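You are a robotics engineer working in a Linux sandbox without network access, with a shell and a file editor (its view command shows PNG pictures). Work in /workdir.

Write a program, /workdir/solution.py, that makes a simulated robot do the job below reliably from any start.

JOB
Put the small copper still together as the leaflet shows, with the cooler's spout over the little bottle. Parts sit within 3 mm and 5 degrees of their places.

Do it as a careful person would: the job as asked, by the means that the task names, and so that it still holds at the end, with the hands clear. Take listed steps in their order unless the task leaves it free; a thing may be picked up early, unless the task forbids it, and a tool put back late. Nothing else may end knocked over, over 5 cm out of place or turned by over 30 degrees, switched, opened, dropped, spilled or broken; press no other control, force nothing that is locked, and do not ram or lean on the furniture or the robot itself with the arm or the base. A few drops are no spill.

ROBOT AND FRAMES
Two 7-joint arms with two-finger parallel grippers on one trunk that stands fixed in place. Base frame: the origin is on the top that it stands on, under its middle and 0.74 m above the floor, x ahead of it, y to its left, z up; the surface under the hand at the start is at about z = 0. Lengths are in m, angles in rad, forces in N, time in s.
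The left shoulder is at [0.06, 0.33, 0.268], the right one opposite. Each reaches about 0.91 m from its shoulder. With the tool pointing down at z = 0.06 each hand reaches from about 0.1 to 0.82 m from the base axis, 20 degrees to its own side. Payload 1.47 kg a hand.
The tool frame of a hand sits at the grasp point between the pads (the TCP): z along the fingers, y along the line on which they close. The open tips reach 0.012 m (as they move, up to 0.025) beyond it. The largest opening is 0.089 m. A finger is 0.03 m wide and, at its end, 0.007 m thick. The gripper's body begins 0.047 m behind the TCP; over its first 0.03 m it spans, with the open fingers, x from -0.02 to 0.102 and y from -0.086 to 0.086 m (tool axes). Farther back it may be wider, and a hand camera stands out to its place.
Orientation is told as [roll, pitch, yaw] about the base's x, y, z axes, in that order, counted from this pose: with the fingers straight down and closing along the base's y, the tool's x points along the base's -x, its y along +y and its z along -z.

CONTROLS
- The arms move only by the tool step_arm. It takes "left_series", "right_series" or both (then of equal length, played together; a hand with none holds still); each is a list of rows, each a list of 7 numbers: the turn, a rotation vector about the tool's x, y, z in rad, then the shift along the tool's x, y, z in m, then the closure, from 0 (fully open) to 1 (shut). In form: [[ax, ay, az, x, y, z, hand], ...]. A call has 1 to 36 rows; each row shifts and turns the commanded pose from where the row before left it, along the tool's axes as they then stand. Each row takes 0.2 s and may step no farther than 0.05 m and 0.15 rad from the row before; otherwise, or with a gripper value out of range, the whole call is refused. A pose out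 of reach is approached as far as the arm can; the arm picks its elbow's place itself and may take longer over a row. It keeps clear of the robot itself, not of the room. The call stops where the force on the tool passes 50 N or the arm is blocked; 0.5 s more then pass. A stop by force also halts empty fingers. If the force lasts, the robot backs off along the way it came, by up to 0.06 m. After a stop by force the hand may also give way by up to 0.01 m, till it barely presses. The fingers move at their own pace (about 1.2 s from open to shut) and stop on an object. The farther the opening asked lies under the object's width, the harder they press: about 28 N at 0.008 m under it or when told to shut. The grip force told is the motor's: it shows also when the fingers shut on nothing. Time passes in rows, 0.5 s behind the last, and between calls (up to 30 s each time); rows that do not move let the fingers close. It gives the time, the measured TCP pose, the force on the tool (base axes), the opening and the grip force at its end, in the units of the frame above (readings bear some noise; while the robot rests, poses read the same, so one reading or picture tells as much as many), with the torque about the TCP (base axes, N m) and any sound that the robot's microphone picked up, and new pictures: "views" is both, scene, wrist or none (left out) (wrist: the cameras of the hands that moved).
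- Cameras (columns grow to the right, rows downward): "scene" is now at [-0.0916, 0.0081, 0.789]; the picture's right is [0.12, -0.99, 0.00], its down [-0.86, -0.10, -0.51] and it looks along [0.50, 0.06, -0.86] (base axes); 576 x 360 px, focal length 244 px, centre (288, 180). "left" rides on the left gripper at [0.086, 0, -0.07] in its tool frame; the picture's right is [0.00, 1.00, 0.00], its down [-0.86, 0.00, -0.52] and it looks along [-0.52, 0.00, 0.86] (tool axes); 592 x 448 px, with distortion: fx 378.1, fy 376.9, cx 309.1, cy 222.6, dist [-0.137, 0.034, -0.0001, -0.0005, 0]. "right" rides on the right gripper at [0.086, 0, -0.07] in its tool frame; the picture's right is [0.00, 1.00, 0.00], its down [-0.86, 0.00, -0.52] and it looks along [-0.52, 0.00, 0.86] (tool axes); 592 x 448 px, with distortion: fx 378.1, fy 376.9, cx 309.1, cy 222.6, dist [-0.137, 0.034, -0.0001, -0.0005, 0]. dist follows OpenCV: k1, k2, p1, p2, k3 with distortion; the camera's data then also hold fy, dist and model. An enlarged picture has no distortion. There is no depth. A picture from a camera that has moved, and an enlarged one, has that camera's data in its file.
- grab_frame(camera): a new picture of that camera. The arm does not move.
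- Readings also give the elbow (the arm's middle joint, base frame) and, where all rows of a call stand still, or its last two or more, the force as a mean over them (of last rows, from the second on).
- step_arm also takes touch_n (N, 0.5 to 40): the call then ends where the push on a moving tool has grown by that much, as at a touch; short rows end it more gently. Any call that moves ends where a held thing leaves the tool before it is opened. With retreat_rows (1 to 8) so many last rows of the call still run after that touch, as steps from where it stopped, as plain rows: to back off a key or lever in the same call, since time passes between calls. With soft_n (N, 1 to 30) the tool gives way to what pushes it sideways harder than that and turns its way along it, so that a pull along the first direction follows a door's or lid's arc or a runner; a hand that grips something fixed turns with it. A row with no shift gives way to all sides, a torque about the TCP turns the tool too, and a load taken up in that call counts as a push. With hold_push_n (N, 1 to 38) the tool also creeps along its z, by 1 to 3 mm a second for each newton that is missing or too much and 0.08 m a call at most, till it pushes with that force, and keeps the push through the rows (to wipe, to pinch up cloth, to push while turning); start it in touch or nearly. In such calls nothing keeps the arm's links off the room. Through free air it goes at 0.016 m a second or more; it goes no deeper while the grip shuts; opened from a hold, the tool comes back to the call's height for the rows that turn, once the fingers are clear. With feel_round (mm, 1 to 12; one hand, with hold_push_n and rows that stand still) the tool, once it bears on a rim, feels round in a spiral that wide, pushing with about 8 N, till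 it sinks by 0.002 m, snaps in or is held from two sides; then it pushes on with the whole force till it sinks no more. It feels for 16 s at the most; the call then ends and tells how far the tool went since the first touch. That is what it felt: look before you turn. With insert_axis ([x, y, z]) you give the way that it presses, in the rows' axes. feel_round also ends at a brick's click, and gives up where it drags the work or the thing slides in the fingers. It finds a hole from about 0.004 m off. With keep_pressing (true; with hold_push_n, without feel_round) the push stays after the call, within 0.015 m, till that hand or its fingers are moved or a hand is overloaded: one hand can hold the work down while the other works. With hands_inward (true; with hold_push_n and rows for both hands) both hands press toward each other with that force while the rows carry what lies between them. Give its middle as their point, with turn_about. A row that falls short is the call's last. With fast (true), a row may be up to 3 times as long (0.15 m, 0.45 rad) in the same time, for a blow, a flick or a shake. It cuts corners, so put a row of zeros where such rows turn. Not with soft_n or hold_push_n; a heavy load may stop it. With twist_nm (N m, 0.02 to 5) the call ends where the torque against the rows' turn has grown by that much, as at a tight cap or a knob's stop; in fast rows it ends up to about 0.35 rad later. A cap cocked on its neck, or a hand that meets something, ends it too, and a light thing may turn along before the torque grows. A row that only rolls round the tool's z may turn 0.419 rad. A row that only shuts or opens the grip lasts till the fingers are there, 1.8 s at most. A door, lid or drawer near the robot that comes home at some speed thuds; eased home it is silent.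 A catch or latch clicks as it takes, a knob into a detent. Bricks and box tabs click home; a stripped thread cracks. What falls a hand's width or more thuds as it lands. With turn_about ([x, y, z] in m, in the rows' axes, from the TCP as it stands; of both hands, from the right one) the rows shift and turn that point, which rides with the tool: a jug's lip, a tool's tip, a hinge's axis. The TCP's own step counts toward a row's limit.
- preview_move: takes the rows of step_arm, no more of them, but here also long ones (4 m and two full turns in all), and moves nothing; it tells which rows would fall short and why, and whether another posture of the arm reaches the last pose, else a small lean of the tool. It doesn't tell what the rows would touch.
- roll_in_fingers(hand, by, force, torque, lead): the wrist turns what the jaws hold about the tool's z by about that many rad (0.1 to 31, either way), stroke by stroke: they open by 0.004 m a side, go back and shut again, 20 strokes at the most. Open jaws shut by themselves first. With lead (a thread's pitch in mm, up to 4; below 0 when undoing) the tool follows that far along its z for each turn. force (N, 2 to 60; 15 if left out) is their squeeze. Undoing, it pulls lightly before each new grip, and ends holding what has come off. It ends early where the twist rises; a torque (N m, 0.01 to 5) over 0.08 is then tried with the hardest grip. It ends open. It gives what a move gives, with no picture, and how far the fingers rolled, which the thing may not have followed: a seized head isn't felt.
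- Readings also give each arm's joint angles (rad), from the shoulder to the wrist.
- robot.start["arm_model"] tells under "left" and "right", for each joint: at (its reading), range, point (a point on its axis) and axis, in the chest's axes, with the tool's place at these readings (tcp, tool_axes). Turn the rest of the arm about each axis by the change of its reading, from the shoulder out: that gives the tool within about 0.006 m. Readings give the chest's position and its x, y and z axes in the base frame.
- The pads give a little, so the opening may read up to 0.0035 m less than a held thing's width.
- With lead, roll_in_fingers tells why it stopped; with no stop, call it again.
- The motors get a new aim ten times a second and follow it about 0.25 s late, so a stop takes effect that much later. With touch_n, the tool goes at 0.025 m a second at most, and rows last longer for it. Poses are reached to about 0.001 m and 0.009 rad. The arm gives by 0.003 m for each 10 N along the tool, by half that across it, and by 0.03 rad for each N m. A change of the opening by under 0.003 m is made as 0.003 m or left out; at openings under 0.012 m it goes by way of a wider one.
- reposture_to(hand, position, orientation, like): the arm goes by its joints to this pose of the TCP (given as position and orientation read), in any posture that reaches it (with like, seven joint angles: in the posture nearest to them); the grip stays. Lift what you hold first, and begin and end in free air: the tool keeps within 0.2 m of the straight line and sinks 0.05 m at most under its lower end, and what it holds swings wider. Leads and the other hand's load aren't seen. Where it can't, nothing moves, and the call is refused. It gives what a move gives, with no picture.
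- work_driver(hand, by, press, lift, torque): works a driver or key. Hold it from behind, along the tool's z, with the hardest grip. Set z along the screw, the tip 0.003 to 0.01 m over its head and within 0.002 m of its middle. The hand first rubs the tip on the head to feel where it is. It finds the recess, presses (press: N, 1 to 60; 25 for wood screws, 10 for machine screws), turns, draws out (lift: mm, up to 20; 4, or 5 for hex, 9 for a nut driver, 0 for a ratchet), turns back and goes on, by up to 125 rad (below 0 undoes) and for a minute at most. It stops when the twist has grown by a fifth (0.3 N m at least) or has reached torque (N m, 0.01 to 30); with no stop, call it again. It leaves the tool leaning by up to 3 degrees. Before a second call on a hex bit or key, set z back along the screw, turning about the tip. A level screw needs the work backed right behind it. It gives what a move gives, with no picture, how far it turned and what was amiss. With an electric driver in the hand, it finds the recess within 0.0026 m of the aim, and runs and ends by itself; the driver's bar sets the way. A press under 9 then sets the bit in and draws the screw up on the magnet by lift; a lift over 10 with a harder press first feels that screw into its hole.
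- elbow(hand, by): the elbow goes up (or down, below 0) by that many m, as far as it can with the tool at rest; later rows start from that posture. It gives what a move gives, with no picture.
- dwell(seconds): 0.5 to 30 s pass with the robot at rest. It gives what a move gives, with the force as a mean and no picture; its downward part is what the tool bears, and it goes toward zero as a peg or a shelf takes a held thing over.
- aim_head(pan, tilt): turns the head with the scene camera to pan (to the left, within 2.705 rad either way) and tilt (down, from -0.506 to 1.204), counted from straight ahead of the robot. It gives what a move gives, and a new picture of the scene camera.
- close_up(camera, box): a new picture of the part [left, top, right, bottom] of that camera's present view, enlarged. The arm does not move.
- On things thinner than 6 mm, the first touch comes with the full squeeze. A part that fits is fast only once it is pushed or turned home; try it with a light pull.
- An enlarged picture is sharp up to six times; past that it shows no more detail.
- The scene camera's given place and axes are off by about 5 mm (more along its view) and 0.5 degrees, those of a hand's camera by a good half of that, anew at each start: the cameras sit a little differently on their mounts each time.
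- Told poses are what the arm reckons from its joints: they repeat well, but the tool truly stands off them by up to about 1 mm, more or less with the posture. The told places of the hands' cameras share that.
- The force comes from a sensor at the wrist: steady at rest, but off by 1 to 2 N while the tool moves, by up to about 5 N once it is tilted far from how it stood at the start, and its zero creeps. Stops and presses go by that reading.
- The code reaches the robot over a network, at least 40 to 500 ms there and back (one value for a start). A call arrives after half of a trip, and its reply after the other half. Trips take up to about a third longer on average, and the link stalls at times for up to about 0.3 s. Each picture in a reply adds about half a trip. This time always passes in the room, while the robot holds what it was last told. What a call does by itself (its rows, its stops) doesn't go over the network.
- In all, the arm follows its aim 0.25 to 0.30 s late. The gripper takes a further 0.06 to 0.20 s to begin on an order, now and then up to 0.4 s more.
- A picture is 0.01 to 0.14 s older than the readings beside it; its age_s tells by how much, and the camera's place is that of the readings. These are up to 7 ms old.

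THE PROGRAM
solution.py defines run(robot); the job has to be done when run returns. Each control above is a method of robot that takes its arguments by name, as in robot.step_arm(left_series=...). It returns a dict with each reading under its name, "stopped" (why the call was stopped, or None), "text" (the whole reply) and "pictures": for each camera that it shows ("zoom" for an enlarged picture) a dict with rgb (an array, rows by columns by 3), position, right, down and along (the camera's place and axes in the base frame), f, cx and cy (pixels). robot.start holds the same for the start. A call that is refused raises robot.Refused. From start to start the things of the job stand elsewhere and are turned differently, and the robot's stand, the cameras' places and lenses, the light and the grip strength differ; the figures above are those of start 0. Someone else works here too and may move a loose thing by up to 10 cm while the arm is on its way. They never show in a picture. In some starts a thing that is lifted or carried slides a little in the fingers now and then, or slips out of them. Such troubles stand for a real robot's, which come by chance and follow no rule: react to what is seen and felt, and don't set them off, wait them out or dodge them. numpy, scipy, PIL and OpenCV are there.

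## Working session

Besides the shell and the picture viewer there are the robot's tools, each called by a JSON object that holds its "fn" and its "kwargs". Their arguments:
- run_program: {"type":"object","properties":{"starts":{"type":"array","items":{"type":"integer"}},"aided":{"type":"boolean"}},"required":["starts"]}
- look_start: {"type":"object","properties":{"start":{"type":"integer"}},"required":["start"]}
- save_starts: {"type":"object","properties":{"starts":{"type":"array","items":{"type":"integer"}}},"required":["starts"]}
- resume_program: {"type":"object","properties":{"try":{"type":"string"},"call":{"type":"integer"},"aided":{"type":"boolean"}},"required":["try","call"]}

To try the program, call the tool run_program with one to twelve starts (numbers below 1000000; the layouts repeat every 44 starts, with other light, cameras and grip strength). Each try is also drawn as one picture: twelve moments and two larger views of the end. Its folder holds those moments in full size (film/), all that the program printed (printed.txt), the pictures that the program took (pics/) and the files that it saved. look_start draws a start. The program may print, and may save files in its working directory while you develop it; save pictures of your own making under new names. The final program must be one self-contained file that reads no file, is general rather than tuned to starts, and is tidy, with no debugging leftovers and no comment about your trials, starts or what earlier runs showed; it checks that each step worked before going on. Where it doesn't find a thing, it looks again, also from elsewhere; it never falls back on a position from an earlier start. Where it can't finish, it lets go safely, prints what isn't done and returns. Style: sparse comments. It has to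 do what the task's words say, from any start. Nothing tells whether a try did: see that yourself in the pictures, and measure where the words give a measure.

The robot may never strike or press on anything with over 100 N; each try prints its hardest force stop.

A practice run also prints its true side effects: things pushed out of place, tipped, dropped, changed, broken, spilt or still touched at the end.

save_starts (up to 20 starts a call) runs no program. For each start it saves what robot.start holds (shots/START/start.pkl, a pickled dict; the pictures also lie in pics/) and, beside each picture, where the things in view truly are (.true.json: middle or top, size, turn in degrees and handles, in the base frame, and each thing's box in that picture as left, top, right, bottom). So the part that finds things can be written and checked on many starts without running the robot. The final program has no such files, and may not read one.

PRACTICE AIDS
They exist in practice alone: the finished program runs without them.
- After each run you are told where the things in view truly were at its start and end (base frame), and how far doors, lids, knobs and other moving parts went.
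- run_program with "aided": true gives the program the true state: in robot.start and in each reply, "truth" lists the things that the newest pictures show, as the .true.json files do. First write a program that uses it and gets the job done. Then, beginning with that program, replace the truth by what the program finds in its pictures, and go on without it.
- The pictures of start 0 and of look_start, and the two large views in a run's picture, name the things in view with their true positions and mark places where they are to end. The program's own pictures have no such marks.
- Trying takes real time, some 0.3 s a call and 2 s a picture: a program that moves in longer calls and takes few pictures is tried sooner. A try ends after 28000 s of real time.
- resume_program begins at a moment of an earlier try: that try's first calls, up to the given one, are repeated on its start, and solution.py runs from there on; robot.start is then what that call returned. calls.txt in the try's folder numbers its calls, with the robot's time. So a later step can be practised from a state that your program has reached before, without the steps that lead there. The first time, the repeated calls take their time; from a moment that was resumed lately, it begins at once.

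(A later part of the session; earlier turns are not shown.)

```bash
cd /workdir; cat src/e_arm.py src/f_rig.py src/g_world.py
```

```text
# ---------------------------------------------------------------- kinematics

HOME = np.array([0, -0.6, -0.45, 2, -0.27, 1.7, -2.1])


class Arm:
    def __init__(self, start, hand):
        model = start["arm_model"][hand]
        chest = frame(start["chest position"], np.array(start["chest axes"]).T)
        self.rest, self.limits = np.array(model["at"]), np.array(model["range"]).T
        self.points, self.axes = apply(chest, model["point"]), unit(model["axis"] @ chest[:3, :3].T)
        self.tool = tool_pose(start, hand)
        self.twists = np.zeros((7, 4, 4))
        self.twists[:, :3, :3] = np.cross(np.eye(3), self.axes[:, None])
        self.twists[:, :3, 3] = np.cross(self.points, self.axes)
        self.shoulder, _, _, elbow, wrist, _, flange = self.points
        knee = wrist + 0.18 * self.axes[4] * np.sign(self.axes[4] @ (elbow - wrist))
        runs = [(0, self.shoulder - 0.06 * self.axes[1], self.shoulder + 0.06 * self.axes[1], 0.056),
                (2, self.shoulder, elbow, 0.064), (3, elbow, knee, 0.075), (3, knee, wrist, 0.058),
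                (4, wrist - 0.06 * self.axes[5], wrist + 0.06 * self.axes[5], 0.045),
                (5, flange - 0.13 * self.tool[:3, 2], flange, 0.045)]
        table = np.array([[link, *centre, radius] for link, a, b, radius in runs for centre in spaced(a, b, 0.045)])
        self.link, self.centres, self.radii = table[:, 0].astype(int), table[:, 1:4], table[:, 4]

    def links(self, joints):
        turn = (joints - self.rest)[..., None, None]
        moves = np.eye(4) + np.sin(turn) * self.twists + (1 - np.cos(turn)) * (self.twists @ self.twists)
        for i in range(1, 7):
            moves[..., i, :, :] = moves[..., i - 1, :, :] @ moves[..., i, :, :]
        return moves

    def balls(self, joints):
        moves = self.links(joints)[..., self.link, :3, :]
        centres = (moves[..., :3] @ self.centres[..., None])[..., 0] + moves[..., 3]
        return np.concatenate([centres, np.broadcast_to(self.radii[:, None], centres.shape[:-1] + (1,))], -1)

    def solve(self, poses, joints, rounds, homing=0):
        """Joint angles for a list of tool poses, and whether they reach. The last joint isn't limited.

        The joints move as little as they can, as the robot's do. In the first homing rounds the elbow is drawn up.
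        """
        joints = np.array(np.broadcast_to(joints, (len(poses), 7)))
        for i in range(rounds + 1):
            moves = self.links(joints)
            tool = moves[:, 6] @ self.tool
            error = np.concatenate([poses[:, :3, 3] - tool[:, :3, 3],
                                    0.3 * rotvec(poses[:, :3, :3] @ np.swapaxes(tool[:, :3, :3], 1, 2))], -1)
            if i == rounds:
                return joints, np.linalg.norm(error, axis=-1) < 3 * MM
            axes = (moves[..., :3, :3] @ self.axes[..., None])[..., 0]
            points = (moves[..., :3, :3] @ self.points[..., None])[..., 0] + moves[..., :3, 3]
            transposed = np.concatenate([np.cross(axes, tool[:, None, :3, 3] - points), 0.3 * axes], -1)
            jacobian = np.swapaxes(transposed, 1, 2)
            ease = (i < homing) * ((HOME - joints) * [0, 0.15, 0.06, 0, 0.04, 0, 0])[..., None]
            step = ease + transposed @ np.linalg.solve(jacobian @ transposed + 2e-4 * np.eye(6),
                                                       error[..., None] - jacobian @ ease)
            joints += step[..., 0] / np.maximum(np.abs(step).max(1) / 0.35, 1)
            joints[:, :6] = np.clip(joints[:, :6], *self.limits[:, :6])

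    def follow(self, path, joints):
        """Joint angles along a path of tool poses, or None if it can't be followed."""
        track = []
        for pose in path:
            (joints,), (reached,) = self.solve(pose[None], joints, 4)
            if not reached:
                return None
            track.append(joints)
        return np.array(track)

    def slack(self, joints):
        return np.minimum(joints - self.limits[0], self.limits[1] - joints).min(-1)


def tool_pose(reading, hand):
    return frame(reading[hand + "_position"],
                 Rotation.from_euler("xyz", reading[hand + "_orientation"]).as_matrix() @ DOWNWARD)


# ---------------------------------------------------------------- the robot

HANDS = {"left": 1, "right": -1}
CAMERA_IN_TOOL = frame((0.086, 0, -0.07), np.array([[0, 1, 0], [-0.8561, 0, -0.5168], [-0.5168, 0, 0.8561]]).T)


def glide(a, b, roll=0.0, bow=(0, 0, 0), pitch=0.04):
    """Tool poses from a to b, in steps that make a row each. roll adds whole turns, bow bends the line."""
    tilt = rotvec(swing(a[:3, 2], b[:3, 2]))
    roll += rotvec((rot(tilt) @ a[:3, :3]).T @ b[:3, :3])[2]
    line = b[:3, 3] - a[:3, 3]
    pace = np.linalg.norm(line + np.outer([np.pi, -np.pi], bow), axis=1).max()
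    count = 1 + int(max(pace / pitch, np.linalg.norm([*tilt, roll]) / 0.135))
    share = np.arange(1, count + 1)[:, None] / count
    return frame(a[:3, 3] + share * line + np.sin(np.pi * share) * bow,
                 rot(share * tilt) @ a[:3, :3] @ rot(share * roll * UP))


def upright_tool(yaw, pitch=0.0):
    return Rotation.from_euler("xyz", [0, pitch, yaw]).as_matrix() @ DOWNWARD


def looking_at(spot, distance, yaw, pitch):
    axes = upright_tool(yaw, pitch)
    return frame(spot - axes @ apply(CAMERA_IN_TOOL, distance * UP), axes)


class Rig:
    def __init__(self, robot):
        self.robot, self.state = robot, dict(robot.start)
        self.arms = {hand: Arm(robot.start, hand) for hand in HANDS}
        self.closure = dict.fromkeys(HANDS, 0.0)
        self.mount = {camera: (np.zeros(3), np.eye(4)) for camera in (*HANDS, "scene")}

    def call(self, control, **arguments):
        reply = getattr(self.robot, control)(**arguments)
        self.state.update(reply)
        return reply

    def tool(self, hand):
        return shifted(tool_pose(self.state, hand), self.mount[hand][0])

    def joints(self, hand):
        return np.array(self.state[hand + "_joint angles"])

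    def width(self, hand):
        return max(0.0, round(self.state[hand + "_grip_width"], 4))

    def force(self, hand):
        return np.array(self.state[hand + "_wrist_force"])

    def arm_shape(self, hand):
        return Shape(Balls(self.arms[hand].balls(self.joints(hand)))), np.eye(4)

    def rows(self, hand, path):
        steps = inverse(np.array([self.tool(hand), *path[:-1]])) @ path
        return np.column_stack([rotvec(steps[:, :3, :3]), steps[:, :3, 3], [self.closure[hand]] * len(path)]).tolist()

    def allows(self, hand, path):
        rows = self.rows(hand, path[np.unique(np.linspace(0, len(path) - 1, 36).astype(int))])
        try:
            return "every row is in reach" in self.robot.preview_move(**{hand + "_series": rows})["text"]
        except self.robot.Refused:
            return False

    def follow(self, hand, path, **guard):
        """Moves the tool through poses and tells whether it got to the last one."""
        for first in range(0, len(path), 36):
            piece = path[first:first + 36]
            stopped = self.call("step_arm", **{hand + "_series": self.rows(hand, piece)}, **guard)["stopped"]
            gap, angle = apart(self.tool(hand), piece[-1])
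            if stopped or gap > 0.012 or angle > 0.06:
                return False
        return True

    def slide(self, hand, goal, pitch=0.04, **guard):
        return self.follow(hand, glide(self.tool(hand), goal, pitch=pitch), **guard)

    def sink(self, hand, start, depth):
        """Lowers the tool gently along the plumb line from a pose, and tells whether it touched something."""
        return not self.follow(hand, glide(start, shifted(start, -depth * UP), pitch=1.5 * MM), touch_n=4)

    def reposture(self, hand, goal):
        self.call("reposture_to", hand=hand, position=goal[:3, 3].tolist(), like=HOME.tolist(),
                  orientation=Rotation.from_matrix(goal[:3, :3] @ DOWNWARD).as_euler("xyz").tolist())

    def grip(self, hand, opening):
        self.closure[hand] = float(np.clip(1 - opening / FULL_OPENING, 0, 1))
        self.call("step_arm", **{hand + "_series": [[0.0] * 6 + [self.closure[hand]]]})

    def look(self, camera, zoom=1.0, toward=(0, 0)):
        """A view through a camera, enlarged about a direction given as the slopes right and down from its axis."""
        whole = self.robot.start["pictures"][camera]
        size = np.array(whole["rgb"].shape[1::-1])
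        reach = size / (2 * zoom)
        middle = np.clip([whole["cx"], whole["cy"]] + whole["f"] * np.array(toward), reach, size - reach)
        box = np.rint([*middle - reach, *middle + reach]).astype(int).tolist()
        picture = self.call("close_up", camera=camera, box=box)["pictures"]["zoom"]
        masks = [(gripper(self.width(hand), 1), self.tool(hand)) for hand in HANDS]
        masks += [(CAMERA, self.tool(hand)) for hand in HANDS if hand != camera]
        return View(camera, picture, self.mount, masks + [*map(self.arm_shape, HANDS), ROBOT[0]])


# ---------------------------------------------------------------- what is where

def carried(poses, balls):
    centres = apply(poses, balls[:, :3])
    return np.concatenate([centres, np.broadcast_to(balls[:, 3:], centres.shape[:-1] + (1,))], -1)


def clearance(balls, things, cap=0.03):
    """The least gap between each set of balls and the things, up to a cap."""
    gaps = np.full(balls.shape[:-1], cap)
    if not gaps.size:
        return np.zeros(balls.shape[:-2])
    centres, radii = balls[..., :3], balls[..., 3]
    box = lattice(*np.array([centres.reshape(-1, 3).min(0), centres.reshape(-1, 3).max(0)]).T).reshape(-1, 3)
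    for shape, pose in things:
        back, reach = inverse(pose), cap + radii.max()
        corners = apply(back, box)
        solids = [s for s in shape.solids if np.all(corners.min(0) < s.bounds[1] + reach)
                  and np.all(corners.max(0) > s.bounds[0] - reach)]
        local = apply(back, centres) if solids else None
        for solid in solids:
            beyond = np.maximum(solid.bounds[0] - local, local - solid.bounds[1])
            near = np.maximum(np.maximum(beyond[..., 0], beyond[..., 1]), beyond[..., 2]) - radii < gaps
            gaps[near] = np.minimum(gaps[near], solid.distance(local[near]) - radii[near])
    return gaps.min(-1)


def best_placing(view, probes, xs, ys, yaws):
    """The pose on the table at which the probes (points, map, weight) collect the most, and how much."""
    spots, best = lattice(xs, ys, [0]).reshape(-1, 3), (None, -np.inf)
    for yaw in yaws:
        poses, score = shifted(spin(yaw), spots), 0
        for points, values, weight in probes:
            pixels = np.clip(view.project(apply(poses, points)) + 1.5, 0, view.size + 1).astype(int)
            score += weight * np.pad(values * view.clear, 1)[pixels[..., 1], pixels[..., 0]].mean(1)
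        if score.max() > best[1]:
            best = poses[score.argmax()], score.max()
    return best


class World:
    def __init__(self):
        self.board = self.stand = self.leaflet = None
        self.poses, self.former = {}, {part: [] for part in PARTS}
        self.random = np.random.default_rng(0)

    def things(self, without=None):
        found = list(ROBOT)
        if self.board is not None:
            found += [(STAND, self.stand)] + [(shape, self.board) for shape in (FURNITURE, BOARD, HOLDER)]
        if self.leaflet is not None:
            found += [(LEAFLET_FACE, self.leaflet @ LEAFLET_LEAN), (LEAFLET_BACK, self.leaflet)]
        return found + [(part.shape, pose) for part, pose in self.poses.items() if part is not without]

    def in_front(self, part):
        return [(STAND, self.stand), (HOLDER, self.board)] + [
            (other.shape, pose) for other, pose in self.poses.items() if other is not part]

    def ground(self, points):
        height = np.zeros(points.shape[:-1])
        for (low, high), pose in ((BOARD.bounds, self.board), (STAND.solids[0].bounds, self.stand)):
            local = apply(inverse(pose), points)[..., :2]
            height[np.all((local > low[:2]) & (local < high[:2]), -1)] = high[2]
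        return height

    def seat(self, part):
        return self.stand @ SEATS[part]

    def misfit(self, part):
        """How far a part is from its seat, as a share of what is allowed."""
        if part not in self.poses:
            return np.inf
        pose, seat = self.poses[part], self.seat(part)
        gap = np.linalg.norm(apply(pose, part.shape.middle) - apply(seat, part.shape.middle))
        angle = angle_between(pose[:3, 2], UP) if part.round else apart(pose, seat)[1]
        return max(gap / ALLOWED_GAP, angle / ALLOWED_ANGLE)

    def is_covered(self, part):
        """Whether the next part of the stack sits on this one."""
        return any(below is part and self.misfit(above) < 2 for above, below in BENEATH.items())

    def in_the_way(self, part):
        """The part that must be moved first so that this one can be lifted and lowered onto its seat."""
        rises = np.outer(np.arange(0.004, 0.06, 0.008), UP)
        swept = carried(np.concatenate([shifted(pose, rises) for pose in (self.poses[part], self.seat(part))]),
                        part.shape.balls)
        for other in reversed(PARTS):
            if other is not part and other in self.poses and (
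                    PARTS.index(other) > PARTS.index(part) or self.misfit(other) > 2):
                if clearance(swept, [(other.shape, self.poses[other])]).min() < -1 * MM:
                    return self.in_the_way(other) or other if self.misfit(other) < 2 else other
        return None

    def lose(self, part):
        pose = self.poses.pop(part)
        self.former[part] = [old for old in self.former[part] if apart(old, pose)[0] > 0.02] + [pose]
        return pose

    def match(self, part, view):
        """How well a distant view bears out a part's pose, taken as perfect if it hardly shows the place."""
        (score,), (shown,) = likeness(part, part.shape, self.poses[part][None], [view], 2, self.in_front(part))
        return score * (shown + 0.25) / shown if shown > 0.4 else 1.0

    def find_stand(self, view):
        plate = lattice(np.linspace(-50, 50, 3), np.linspace(-104, 104, 5), [PLATE_TOP]).reshape(-1, 3) * MM
        border = np.array([(x, y, BOARD_TOP) for x in (-85, -45, 0, 45, 95) for y in (-140, -95, 0, 95, 140)
                           if abs(x) > 70 or abs(y) > 120]) * MM
        cup, well = (np.array([[*spot, z]]) * MM + 0.018 * around(np.arange(6.0))
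                     for spot, z in ((CUP, 128), (FIRE_WELL, PLATE_TOP)))
        light = np.log((view.smooth(2.0).mean(-1) + 8) / (np.median(view.rgb) + 8))
        paints = view.paints()
        probes = [(plate, light, -1), (border, light, 1), (cup, paints["b"], 0.5), (well, paints["k"], 0.3)]
        anew = not (self.poses or any(self.former.values()))
        yaws = np.arange(0, 2 * np.pi, 0.06) if anew else heading(self.stand[:3, 0]) + np.arange(-1, 1, 0.06)
        pose, _ = best_placing(view, probes, np.arange(0.18, 0.5, 0.008), np.arange(-0.25, 0.3, 0.008), yaws)
        spread, reaches = [6 * MM, 6 * MM, 0, 0, 0, 0.04], [0.016, 0.008, 0.004, 0.002]
        pose, (support,) = max((fit_pose(STAND, pose @ spin(turn), [view], spread, reaches) for turn in (-0.1, 0, 0.1)),
                               key=lambda fit: fit[1][0])
        if support > 0.3:
            self.stand, self.board = pose, pose if anew else self.board
        return support > 0.3

    def stand_is_there(self, view):
        pose, (support,) = fit_pose(STAND, self.stand, [view], [2 * MM, 2 * MM, 0, 0, 0, 0.01], [6 * MM, 3 * MM],
                                    self.in_front(None)[1:])
        return support > 0.33 and np.all(np.less(apart(pose, self.stand), (2.5 * MM, 0.025)))

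    def find_leaflet(self, view):
        def border(inset):
            foot = [(0, y, inset) for y in np.linspace(-0.2, 0.2, 12)]
            sides = [(0, side * (0.21 - inset), z) for side in (-1, 1) for z in np.linspace(0.01, 0.16, 6)]
            return apply(LEAFLET_LEAN, foot + sides)

        white = view.paints()["p"]
        pose, score = best_placing(view, [(border(6 * MM), white, 1), (border(-8 * MM), white, -1)],
                                   np.arange(0.3, 0.7, 0.005), np.arange(-0.5, 0.5, 0.005), np.arange(-0.5, 0.5, 0.025))
        if score > 0.35:
            self.leaflet = pose
        return score > 0.35

    def calibrate(self, views, mount):
        """Fits the stand's pose, the offset between the arms and the seats of the cameras to views from all round."""
        def placed(x):
            stand = self.stand @ frame(x[:3], rot(x[3] * UP))
            return (stand, stand if self.board is self.stand else self.board,
                    {camera: (offset + HANDS.get(camera, 0) * np.array([*x[4:6], 0]), seat @ nudge(x[6 + 6 * i:]))
                     for i, (camera, (offset, seat)) in enumerate(mount.items())})

        def sights(x):
            stand, board, mounts = placed(x)
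            others = [(STAND, stand), *self.in_front(None)[1:]]
            return [(view.remounted(mounts), shape, pose, others[skip:])
                    for view in views for shape, pose, skip in ((STAND, stand, 1), (BOARD, board, 0))]

        errors = np.append([MM, MM], np.outer([1, 1, 2], [3 * MM, 3 * MM, 4.5 * MM, 0.005, 0.005, 0.005]))
        x, support = align(sights, [6 * MM, 6 * MM, 0.3 * MM, 0.008, *0.66 * errors],
                           [0.022, 0.014, 0.008, 0.004, 0.002, 0.001], [0.05, 0.05, 0.3 * MM, 0.1, *errors])
        good = min(np.median(support[::2]), np.median(support[1::2])) > 0.3
        if good:
            self.stand, self.board, mounts = placed(x)
            mount.update(mounts)
        return good

    def is_free(self, part, pose):
        return clearance(carried(pose, part.body.balls), self.things()) > -8 * MM

    def candidates(self, part, views, spots):
        """The likeliest few poses of a part that differ: near some spots, its seat, or where it has been."""
        def ranked(found):
            return sorted([(score - oddness(pose), pose) for score, pose in found if self.is_free(part, pose)],
                          key=lambda find: -find[0])

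        found = [find for spot in spots for find in search_near(part, spot, views, self.ground, self.random)]
        guesses = [*self.former[part][-3:], self.seat(part)] if self.former[part] else []
        for score, pose in ranked(found)[:2]:
            if score < 0.7 or pose[2, 2] < 0.98:
                guesses += [pose, end_for_end(part, pose)]
        found += [find for guess in guesses for find in search_about(part, guess, views, self.random)]
        found = ranked([(score, end_for_end(part, pose) if part is DRUM and pose[2, 2] < 0 else pose)
                        for score, pose in found])
        chosen = []
        for score, pose in found:
            if score > max(0.4, found[0][0] - 0.2) and all(
                    np.linalg.norm(pose[:3, 3] - other[:3, 3]) > 8 * MM for other in chosen):
                chosen.append(pose)
        return chosen[:4]

    def search(self, parts, views, changes, bar):
        """Looks for parts where colours or changes hint at them. Of two that claim a place the better match gets it."""
        views = [view.masked((Shape(STAND.solids[1]), self.stand)) for view in views]
        finds = []
        for part in parts:
            taken = [(other.shape, pose) for other, pose in self.poses.items()]
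            taken += [(other.shape, pose) for merit, other, pose in finds if merit > 1.3]
            spots = [spot for spot in (*changes, *hints(part, views, 12, TABLE + self.board[:2, 3]))
                     if clearance(np.array([[*spot[:2], 0.03, 0]]), taken) > 0.003]
            for pose in self.candidates(part, views, spots[:7 + len(changes) // 2]):
                self.poses[part] = self.spout_found(part, pose, views, np.arange(0, 360, 4))
                support = self.refine(part, views, 2 * MM)
                pose = self.poses.pop(part)
                (score,), _ = likeness(part, figure(part), pose[None], views, 2)
                finds.append((score + support @ support / (support.sum() + 0.1) - oddness(pose), part, pose))
        for merit, part, pose in sorted(finds, key=lambda find: -find[0]):
            if merit > bar and part not in self.poses and self.is_free(part, pose):
                flipped = end_for_end(part, pose)
                if part is DRUM and hole_likeness(flipped, views) > hole_likeness(pose, views) * 1.3 ** pose[2, 2]:
                    pose = flipped
                self.poses[part] = pose
        for part in reversed(PARTS):
            if part in parts and part not in self.poses and self.is_covered(part):
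                self.poses[part] = self.seat(part)

    def spout_found(self, part, pose, views, degrees=np.arange(-24, 25)):
        """The pose, spun to where the views show the spout if the part has one. A fit may catch just one edge of it."""
        if part is not COOLER:
            return pose
        poses = pose @ spin(np.radians(degrees))
        free = clearance(carried(poses, part.shape.balls), self.things(part)) > -4 * MM
        scores = [spout_likeness(turned, views) for turned in poses]
        return poses[np.argmax(scores + 1.0 * free + 0.04 * (degrees == 0))]

    def refine(self, part, views, slack):
        """Fits a part's pose to views, from where it is thought to be. Returns how well each then matches."""
        pose, others = self.poses[part], self.in_front(part)
        turn = 0.7 * slack / part.shape.radius
        spread = np.array([slack] * 3 + [turn, turn, 0 if part.round else turn])
        reaches = [3 * slack, 1.5 * slack, 2 * MM, 1 * MM]
        free, support = fit_pose(part.shape, pose, views, spread, reaches, others, 3 * spread,
                                 pose @ frame(part.body.middle))
        self.poses[part], bar = free, support.mean() - 0.06
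        spread *= [1, 1, 0, 0, 0, 1]
        for level in (self.levelled(part, free), self.levelled(part, pose)):
            if level is not None:
                level, backing = fit_pose(part.shape, level, views, spread, reaches[1:], others, 3 * spread)
                if backing.mean() > bar or self.poses[part][2, 3] < level[2, 3]:
                    self.poses[part], support, bar = level, backing, backing.mean()
        self.poses[part] = self.spout_found(part, self.poses[part], views)
        return support

    def levelled(self, part, pose):
        """The pose set square on the seat or the ground, if that is about how it stands. Pictures tell depth poorly."""
        seat = self.seat(part)
        floor = seat[2, 3] if apart(pose, seat)[0] < 8 * MM else self.ground(pose[None, :3, 3])[0]
        up = pose[:3, :3] @ seat[2, :3]
        if angle_between(up, UP) < 0.07 and abs(pose[2, 3] - floor) < 6 * MM:
            return frame([*pose[:2, 3], floor], swing(up, UP) @ pose[:3, :3])
        return None

    def gauge(self, part, tool, grasp, views):
        """The grasp as views show it, and how well that matches. The pads keep the part's axis between them."""
        pose = tool @ inverse(grasp)
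        axis, pads = pose[:3, 2], apply(grasp, 0.012 * UP)
        across = unit(np.cross(axis, np.cross(tool[:3, 1], axis)))
        pivot = frame(pose[:3, 3] + pads[2] * axis, np.column_stack([np.cross(across, axis), across, axis]))
        fits = []
        for turn, slack in ((0, 2 * MM), *product((0, -0.35, 0.35, -0.7, 0.7), [6 * MM])):
            spread = np.array([slack, 1 * MM, slack, 0.02, 25 * slack, 0 if part.round else 25 * slack])
            start = pivot @ frame(axes=rot([0, turn, 0])) @ inverse(pivot) @ pose
            fitted, support = fit_pose(part.shape, start, views, spread, [3 * slack, 1.5 * slack, 2 * MM, 1 * MM],
                                       self.in_front(part), spread, pivot)
            merit = support.mean() - 6 * slack - 0.2 * apart(pose, fitted)[1]
            fits.append((merit, fitted, support.max()))
        _, fitted, support = max(fits, key=lambda fit: fit[0])
        return inverse(self.spout_found(part, fitted, views)) @ tool, support

    def sight_seat(self, part, view, lenience):
        """Where to aim a part, from where a view shows the thing that bears it.

        With a lenience under 1 the aim stays nearer to the true seat, so that play doesn't add up along the stack.
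        """
        if part is PIPE:
            ends = [apply(self.poses[below], below.body.bounds[1] * UP) * lenience
                    + self.seat(below)[:3, 3] * (1 - lenience) for below in (HEAD, COOLER)]
            return pipe_between(np.array([*ends[0][:2], self.seat(PIPE)[2, 3] - SHORT_LEG]), ends[1])
        shape, pose, nominal = STAND, self.stand, self.stand
        if part in (BOILER, COLUMN, HEAD):
            below = BENEATH[part]
            shape, pose, nominal = below.shape, self.poses[below], self.seat(below)
        spread = np.array([1.5, 1.5, 0.4, 0, 0, 0]) * MM
        fitted, (support,) = fit_pose(shape, pose, [view], spread, [4 * MM, 2 * MM, 1 * MM],
                                      [thing for thing in self.in_front(part) if thing[0] is not shape], spread)
        top = shape.bounds[1] * UP
        offset = apply(fitted if support > 0.3 else pose, top) - apply(nominal, top)
        return shifted(self.seat(part), offset * [1, 1, 0] * (1 if shape is STAND else lenience))
```

```bash
cd /workdir; cat src/h_plan.py
```

```text
# ---------------------------------------------------------------- planning grasps and routes

STANDOFF = 0.075
SPINS = spin(np.radians(np.arange(0, 360, 15)))


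@dataclass
class Transfer:
    part: Part
    hand: str
    grasp: np.ndarray  # the tool's pose in the part's frame
    width: float
    goal: np.ndarray
    cost: float


def pad_placings(part, width, low, high, slant, depth):
    """Tool poses with the pads on a stretch of a part and their tips that far past its axis, the firmest first.

    Each comes with its cost, and with what it costs more while the part hangs sideways from the pads.
    """
    axes, line = rot([0, slant, 0]) @ DOWNWARD, np.outer(np.linspace(low, high, 41), UP)
    found = []
    for height in np.arange(low - 0.012, high + 0.0125, 0.002):
        pose = frame(height * UP - (fingertip(width) - depth) * axes[:, 2], axes)
        x, _, z = apply(inverse(pose), line).T
        inset = np.minimum(0.015 - np.abs(x), 0.0225 - np.abs(fingertip(width) - 0.0225 - z))
        held = np.mean(inset > 0) * (high - low)
        if held > 0.005 and inset.max() > 0.004:
            lever = np.linalg.norm(line[inset > 0].mean(0) - part.body.middle)
            found.append((0.009 / held + 0.004 / min(inset.max(), 0.012), 1.5 * lever / held, pose))
    return sorted(found, key=lambda option: option[0] + option[1] * np.sin(slant) ** 2 / 2)


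@lru_cache(None)
def grasps(part):
    """Ways to hold a part, each at every spin about its axis: tool poses in its frame, openings and both costs."""
    found = []
    for (radius, low, high), slant in product(part.grips, np.radians(np.arange(-180, 180, 15))):
        width, kept = round(2 * radius, 4), []
        balls = np.concatenate([gripper(width).balls, CAMERA.balls])
        needed = balls[:, 3] + np.where(balls[:, 2] < -0.03, 5 * MM, -0.4 * MM)
        for depth in (0.013, 0.008, 0.004, *((0.002, -0.001) if part is PIPE else [0])):
            before = len(kept)
            for cost, sideways, pose in pad_placings(part, width, low, high, slant, depth):
                distinct = len(kept) < before + 3 and all(
                    np.linalg.norm(pose[:3, 3] - other) > (1.9 if i < before else 7) * MM
                    for i, other in enumerate(kept))
                if distinct and np.all(part.body.distance(apply(pose, balls[:, :3])) > needed):
                    kept.append(pose[:3, 3])
                    costs = np.full(len(SPINS), cost)
                    if not part.round:
                        tube = [(Shape(part.shape.solids[1]), np.eye(4))]
                        costs[clearance(carried(SPINS @ pose, hand_balls(width)), tube, 3 * MM) < 2 * MM] = np.inf
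                    if part is COOLER:
                        eyes = apply(SPINS @ pose, CAMERA_IN_TOOL[None, :3, 3])[:, 0]
                        costs += 0.8 * ramp(np.abs(heading(eyes)), 1.8, 2.2) + 0.9 * (radius < 0.02)
                    found.append((SPINS @ pose, [width] * len(SPINS), costs, [sideways] * len(SPINS)))
    return tuple(map(np.array, zip(*found)))


def crosswise_grasps(part):
    """Like grasps, but closing along the part's z. They serve only to get a lying part out of a tight place."""
    found = []
    for (x, low, high), depth in product(part.spans, (0.005, 0.002, 0)):
        width = round(high - low, 4)
        poses = backed(frame([x, 0, (low + high) / 2]) @ SPINS @ frame(axes=rot([np.pi / 2, 0, 0])),
                       fingertip(width) - depth)
        poses = np.array([poses, poses @ spin(np.pi)])
        gaps = clearance(carried(poses, gripper(width).balls), [(part.shape, np.eye(4))])
        found += [(tools, [width] * len(SPINS), np.where(gap > -0.5 * MM, 3 - 400 * depth, np.inf), 0 * gap)
                  for tools, gap in zip(poses, gaps)]
    return tuple(map(np.array, zip(*found)))


def backed(tools, distance):
    return tools @ frame(-distance * UP)


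def lean_cost(tools):
    lean = angle_between(tools[..., :3, 2], -UP)
    return np.where(lean < 1.65, 0.8 * lean + 0.7 * lean ** 2, np.inf)


def detours(start, goal, floor, rolls):
    """Paths between two tool poses: above a floor, at many heights, bowed to either side or drawn off the robot."""
    ends = np.array([start, goal])
    sideways = unit(np.cross(UP, goal[:3, 3] - start[:3, 3]))
    heights = np.arange(max(ends[:, 2, 3].min(), floor), ends[:, 2, 3].max() + 0.3, 0.045)
    nearest = {0, 0.24 * (ends[:, 0, 3].min() < 0.22)}
    for height, x, bow, roll in product(heights, nearest, (0, 0.07, -0.07, 0.15, -0.15), rolls):
        a, b = shifted(ends, np.maximum([x, -np.inf, height] - ends[:, :3, 3], 0))
        legs = glide(start, a), glide(a, b, roll, bow * sideways + abs(a[2, 3] - b[2, 3]) / np.pi * UP), glide(b, goal)
        yield np.concatenate([piece for leg in legs for piece in (leg, leg[-1:])])


def densely(path):
    return np.concatenate([path, frame((path[1:, :3, 3] + path[:-1, :3, 3]) / 2, path[1:, :3, :3])])


class Planner:
    def __init__(self, rig, world):
        self.rig, self.world = rig, world
        self.setbacks = {part: [] for part in PARTS}

    def obstacles(self, hand, without=None):
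        other, = set(HANDS) - {hand}
        return self.world.things(without) + [self.rig.arm_shape(other)] + [
            (shape, self.rig.tool(other)) for shape in (gripper(FULL_OPENING), CAMERA)]

    def arm_gap(self, hand, joints, things):
        arm = self.rig.arms[hand]
        return clearance(arm.balls(joints)[..., arm.link >= 3, :], things, 0.06)

    def strain(self, hand, tools, widths, things):
        """How awkward tool poses are to move into and out of; infinite where the hand or the arm can't be."""
        arm, cost, gaps = self.rig.arms[hand], np.full(len(tools), np.inf), np.full(len(tools), 0.012)
        for width, distance in product(np.unique(widths), (0, STANDOFF / 2, STANDOFF)):
            pick = (widths == width) & (gaps > 1.5 * MM)
            balls = carried(backed(tools[pick], distance), hand_balls(width))
            gaps[pick] = np.minimum(gaps[pick], clearance(balls, things, 0.012))
        free = gaps > 1.5 * MM
        if free.any():
            tools, joints, worst = tools[free], HOME + [1, 0, 0, 0, 0, 0, 0], 0
            for poses, rounds in ((tools, 30), (backed(tools, STANDOFF), 6), (shifted(tools, 0.06 * UP), 6)):
                joints, reached = arm.solve(poses, joints, rounds, rounds - 3)
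                slack = arm.slack(np.column_stack([joints[:, :6], wrap(joints[:, 6])]))
                gap = self.arm_gap(hand, joints, things)
                span = np.linalg.norm(backed(poses, 0.25)[:, :3, 3] - arm.shoulder, axis=-1)
                awkward = 2 * ramp(slack, 0.7, 0) ** 2 + 1.5 * ramp(gap, 0.06, 0) ** 2 + 2 * ramp(span, 0.4, 0.75) ** 2
                worst = np.maximum(worst, np.where(reached & (slack > 0.03) & (gap > 0.005), awkward, np.inf))
            cost[free] = worst + 0.003 / gaps[free] - 0.25
        return cost

    def has_room(self, transfer, tool):
        """Whether the hand fits at a pose, and the arm can go straight there as it now stands."""
        rig, hand = self.rig, transfer.hand
        track = rig.arms[hand].follow(glide(rig.tool(hand), tool), rig.joints(hand))
        things = self.obstacles(hand, transfer.part)
        return (track is not None and self.arm_gap(hand, track, things[len(ROBOT):]).min() > -8 * MM
                and clearance(carried(tool, hand_balls(transfer.width)), things) > -1 * MM)

    def opening(self, transfer, tool):
        """How wide the fingers may open on the way to a pose or back from it."""
        tools, things = backed(tool, np.linspace(0, STANDOFF, 4)[:, None]), self.obstacles(transfer.hand, transfer.part)
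        for width in np.minimum(transfer.width + GAPE * np.array([2.5, 1.7]), FULL_OPENING):
            if clearance(carried(tools, gripper(width).balls), things).min() > 3 * MM:
                return width
        return transfer.width + GAPE

    def transfers(self, part, goals, any_spin, surcharges=0, ways=grasps):
        """Ways to take a part from where it is to one of the goal poses, about the easiest first."""
        held, widths, costs, sideways = ways(part)
        costs = costs + sideways * np.hypot(*self.world.poses[part][:2, 2])
        picks, places = self.world.poses[part] @ held, goals[:, None, None] @ held
        for width, pick in self.setbacks[part]:
            alike = np.sum(picks[..., :3, :3] * pick[:3, :3], axis=(-1, -2)) > 2.6
            near = np.linalg.norm(picks[..., :3, 3] - pick[:3, 3], axis=-1) < 0.04
            costs = costs + near * (0.5 * (widths == width) + 2.5 * alike)
        before, after = np.nonzero(np.eye(len(SPINS)) + any_spin)
        turn = angle_between(picks[..., :3, 1][:, before], places[..., :3, 1][:, :, after])
        hope = (costs + lean_cost(picks))[:, before] + lean_cost(places)[:, :, after] + 0.08 * turn
        hope += np.reshape(surcharges, (-1, 1, 1))
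        strains = {hand: (np.full(picks.shape[:-2], np.nan), np.full(places.shape[:-2], np.nan)) for hand in HANDS}
        offered = -np.inf
        for bound in hope.min() + np.array([0.7, 1.6, 3, np.inf]):
            goal, style, pair = np.nonzero(hope < bound)
            totals = []
            for hand, known in strains.items():
                total = hope[goal, style, pair]
                for tools, strain, index in zip((picks, places), known,
                                                ((style, before[pair]), (goal, style, after[pair]))):
                    new = np.zeros(strain.shape, bool)
                    new[tuple(axis[total < np.inf] for axis in index)] = True
                    new &= np.isnan(strain)
                    strain[new] = self.strain(hand, tools[new], np.broadcast_to(widths, new.shape)[new],
                                              self.obstacles(hand, part))
                    total = total + np.nan_to_num(strain[index], nan=np.inf, posinf=np.inf)
                totals.append(total)
            totals = np.array(totals)
            sides, chosen = np.nonzero((totals >= offered) & (totals < bound))
            for side, i in sorted(zip(sides, chosen), key=lambda at: totals[at]):
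                yield Transfer(part, list(HANDS)[side], held[style[i], before[pair[i]]], widths[style[i], 0],
                               goals[goal[i]] @ SPINS[after[pair[i]] - before[pair[i]]], totals[side, i])
            offered = bound

    def raised(self, hand, part, pose):
        """How far a part must rise from a pose to be free of everything."""
        rises = np.arange(0.03, 0.125, 0.005)
        balls = carried(shifted(pose, np.outer(rises, UP)), part.shape.balls)
        return rises[np.argmax(clearance(balls, self.obstacles(hand, part), 0.018))] * UP

    def routes(self, hand, joints, stops, width, part=None, grasp=None):
        """Paths between the first two stops that keep clear of things, from which the arm can go straight on through
        the other stops. Each comes with that way on and the joints at its end.

        Roomy ones come first, and among those the low and short ones, so that a part wouldn't fall far.
        """
        arm, things, (start, goal) = self.rig.arms[hand], self.obstacles(hand, part), stops[:2]
        onward = np.concatenate([goal[None], *map(glide, stops[1:], stops[2:])])
        balls = [gripper(width).balls, CAMERA.balls] + ([carried(inverse(grasp), part.shape.balls)] if part else [])
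        balls = np.concatenate(balls)
        first, last = clearance(carried(np.array([start, goal]), balls), things) - 3 * MM
        tracks = {roll: arm.follow(glide(start, goal, roll), joints) for roll in (0, 2 * np.pi, -2 * np.pi)}
        rolls = [roll for roll, track in tracks.items() if track is None or arm.slack(track[-1]) > -0.5]
        paths = sorted(detours(start, goal, 0 if part else 0.2, rolls), key=lambda path: path[:, 2, 3].sum())
        gaps, tried = np.full(len(paths), np.inf), 0
        for margin in np.minimum([0.025, 0.007], min(first, max(last, -2 * MM))):
            for i, path in enumerate(paths):
                for poses in (path[2::6], densely(path)):
                    if gaps[i] >= margin:
                        gaps[i] = min(gaps[i], clearance(carried(poses, balls), things).min())
                if gaps[i] >= margin and tried < 40:
                    gaps[i], tried, track = -np.inf, tried + 1, arm.follow([*path, *onward], joints)
                    if track is not None and arm.slack(track[3:]).min() >= 0:
                        room = self.arm_gap(hand, track, self.world.things(part)[len(ROBOT):])
                        there = room[len(path):].min()
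                        if there > 3 * MM and room.min() > min(0.03, room[0], there) - 3 * MM:
                            yield path, onward, track[-1]

    def placing(self, transfer, goal):
        """The tool's stops for putting a part at a goal: above it, at it and drawn back."""
        place = goal @ transfer.grasp
        return shifted(place, self.raised(transfer.hand, transfer.part, goal)), place, backed(place, STANDOFF)

    def rehearse(self, transfer):
        """The path to the part, if the arm can take it there and on to its goal, and whether it can take it at all."""
        part, hand, width, rig = transfer.part, transfer.hand, transfer.width, self.rig
        taking = self.placing(transfer, self.world.poses[part])[::-1]
        for path, onward, joints in islice(self.routes(hand, rig.joints(hand), [rig.tool(hand), *taking],
                                                       min(width + GAPE, FULL_OPENING)), 3):
            if rig.allows(hand, np.concatenate([path, onward])):
                stops = [taking[-1], *self.placing(transfer, transfer.goal)]
                carries = islice(self.routes(hand, joints, stops, width, part, transfer.grasp), 3)
                done = any(rig.allows(hand, np.concatenate([path, onward, *carry])) for *carry, _ in carries)
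                return path if done else None, True
        return None, False

    def choose(self, part, goals, any_spin, limit=np.inf, **options):
        """The easiest transfer that the arm can do, with the path to the part. Ends like failed ones are skipped."""
        blamed = []
        for transfer in self.transfers(part, goals, any_spin, **options) if len(goals) else ():
            if len(blamed) >= 36 or transfer.cost > limit:
                break
            hand, ends = transfer.hand, (self.world.poses[part] @ transfer.grasp, transfer.goal @ transfer.grasp)
            if all(sum(share for side, pose, share in blamed
                       if side == hand and np.all(np.less(apart(end, pose), (0.06, 0.33)))) < 1 for end in ends):
                path, takes = self.rehearse(transfer)
                if path is not None:
                    return transfer, path
                blamed += [(hand, ends[0], 0.34 if takes else 1), (hand, ends[1], float(takes))]
        return None

    def free_spots(self, part, count):
        """Level, open places to set a part down, the roomiest near it first."""
        spots = apply(self.world.board, lattice(np.arange(-0.15, 0.18, 0.015), np.arange(-0.42, 0.42, 0.015),
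                                                [0]).reshape(-1, 3)) * [1, 1, 0]
        levels = self.world.ground(spots[:, None] + (part.shape.radius + 0.01) * around(np.arange(0, 6.3, 0.5)))
        spots[:, 2] = levels[:, 0]
        spots = spots[(np.ptp(levels, axis=1) == 0) & (levels[:, 0] < PLATE_TOP * MM)]
        things = [thing for thing in self.world.things(part) if thing[0] not in (FURNITURE, BOARD)]
        posts = np.pad(spots[:, None] + np.outer([0.02, 0.06, 0.12], UP), ((0, 0), (0, 0), (0, 1)))
        room = clearance(posts, things, 0.2)
        merit = room - 0.08 * np.linalg.norm(spots - self.world.poses[part][:3, 3], axis=-1)
        chosen = []
        for i in np.argsort(-merit):
            if room[i] > np.abs(part.shape.bounds[:, :2]).max() + 0.02 and all(
                    np.linalg.norm(spots[i] - spot) > 0.09 for spot in chosen):
                chosen.append(spots[i])
        return np.array(chosen[:count]).reshape(-1, 3)

    def put_aside(self, part, limit=np.inf):
        """A transfer that stands a part in an open place, or the pipe in its holder."""
        if part is PIPE:
            return self.choose(part, (self.world.board @ PIPE_IN_HOLDER)[None], False, limit)
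        return self.choose(part, frame(self.free_spots(part, 6)), True, limit)

    def plan(self, part):
        """The next transfer that gets a part to its seat: straight there, or first to a better stance on the table."""
        blocker, seat = self.world.in_the_way(part), self.world.seat(part)[None]
        if blocker:
            return self.put_aside(blocker)
        return (self.choose(part, seat, part.round, 6) or (part is not PIPE and self.put_aside(part, 7.5))
                or self.choose(part, seat, part.round, 10) or self.lay_better(part)
                or self.choose(part, seat, part.round) or self.make_room(part))

    def lay_better(self, part):
        """A transfer that lays a part in an open place, turned so that it is easy to take it further from there."""
        pose, lies, onward_costs = self.world.poses[part], [], []
        upside_down = pose[2, :3] @ SEATS[part][2, :3] < -0.7
        stance = frame(axes=rot([0, np.pi / 2, 0]) if upside_down else pose[:3, :3]) @ frame(-part.shape.middle)
        for spot, turn in product(self.free_spots(part, 3), SPINS[::3]):
            self.world.poses[part], = rested(part.shape, shifted(turn @ stance, spot)[None], self.world.ground)
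            goals = self.world.seat(part)[None] if part is PIPE else frame(spot[None])
            for onward in islice(self.transfers(part, goals, part is not PIPE), 1):
                lies.append(self.world.poses[part])
                onward_costs.append(onward.cost)
        self.world.poses[part] = pose
        lies = np.array(lies)
        return (self.choose(part, lies, upside_down, surcharges=onward_costs) or len(part.spans) and
                self.choose(part, lies, upside_down, surcharges=onward_costs, ways=crosswise_grasps))

    def make_room(self, part):
        """A transfer that takes away the loose part that stands closest to this one."""
        balls = carried(self.world.poses[part], part.shape.balls)
        gaps = {other: clearance(balls, [(other.shape, pose)], 0.1) for other, pose in self.world.poses.items()
                if other not in (part, PIPE) and self.world.misfit(other) > 3}
        nearest = min(gaps, key=gaps.get, default=None)
        return nearest and gaps[nearest] < 0.08 and self.put_aside(nearest)
```

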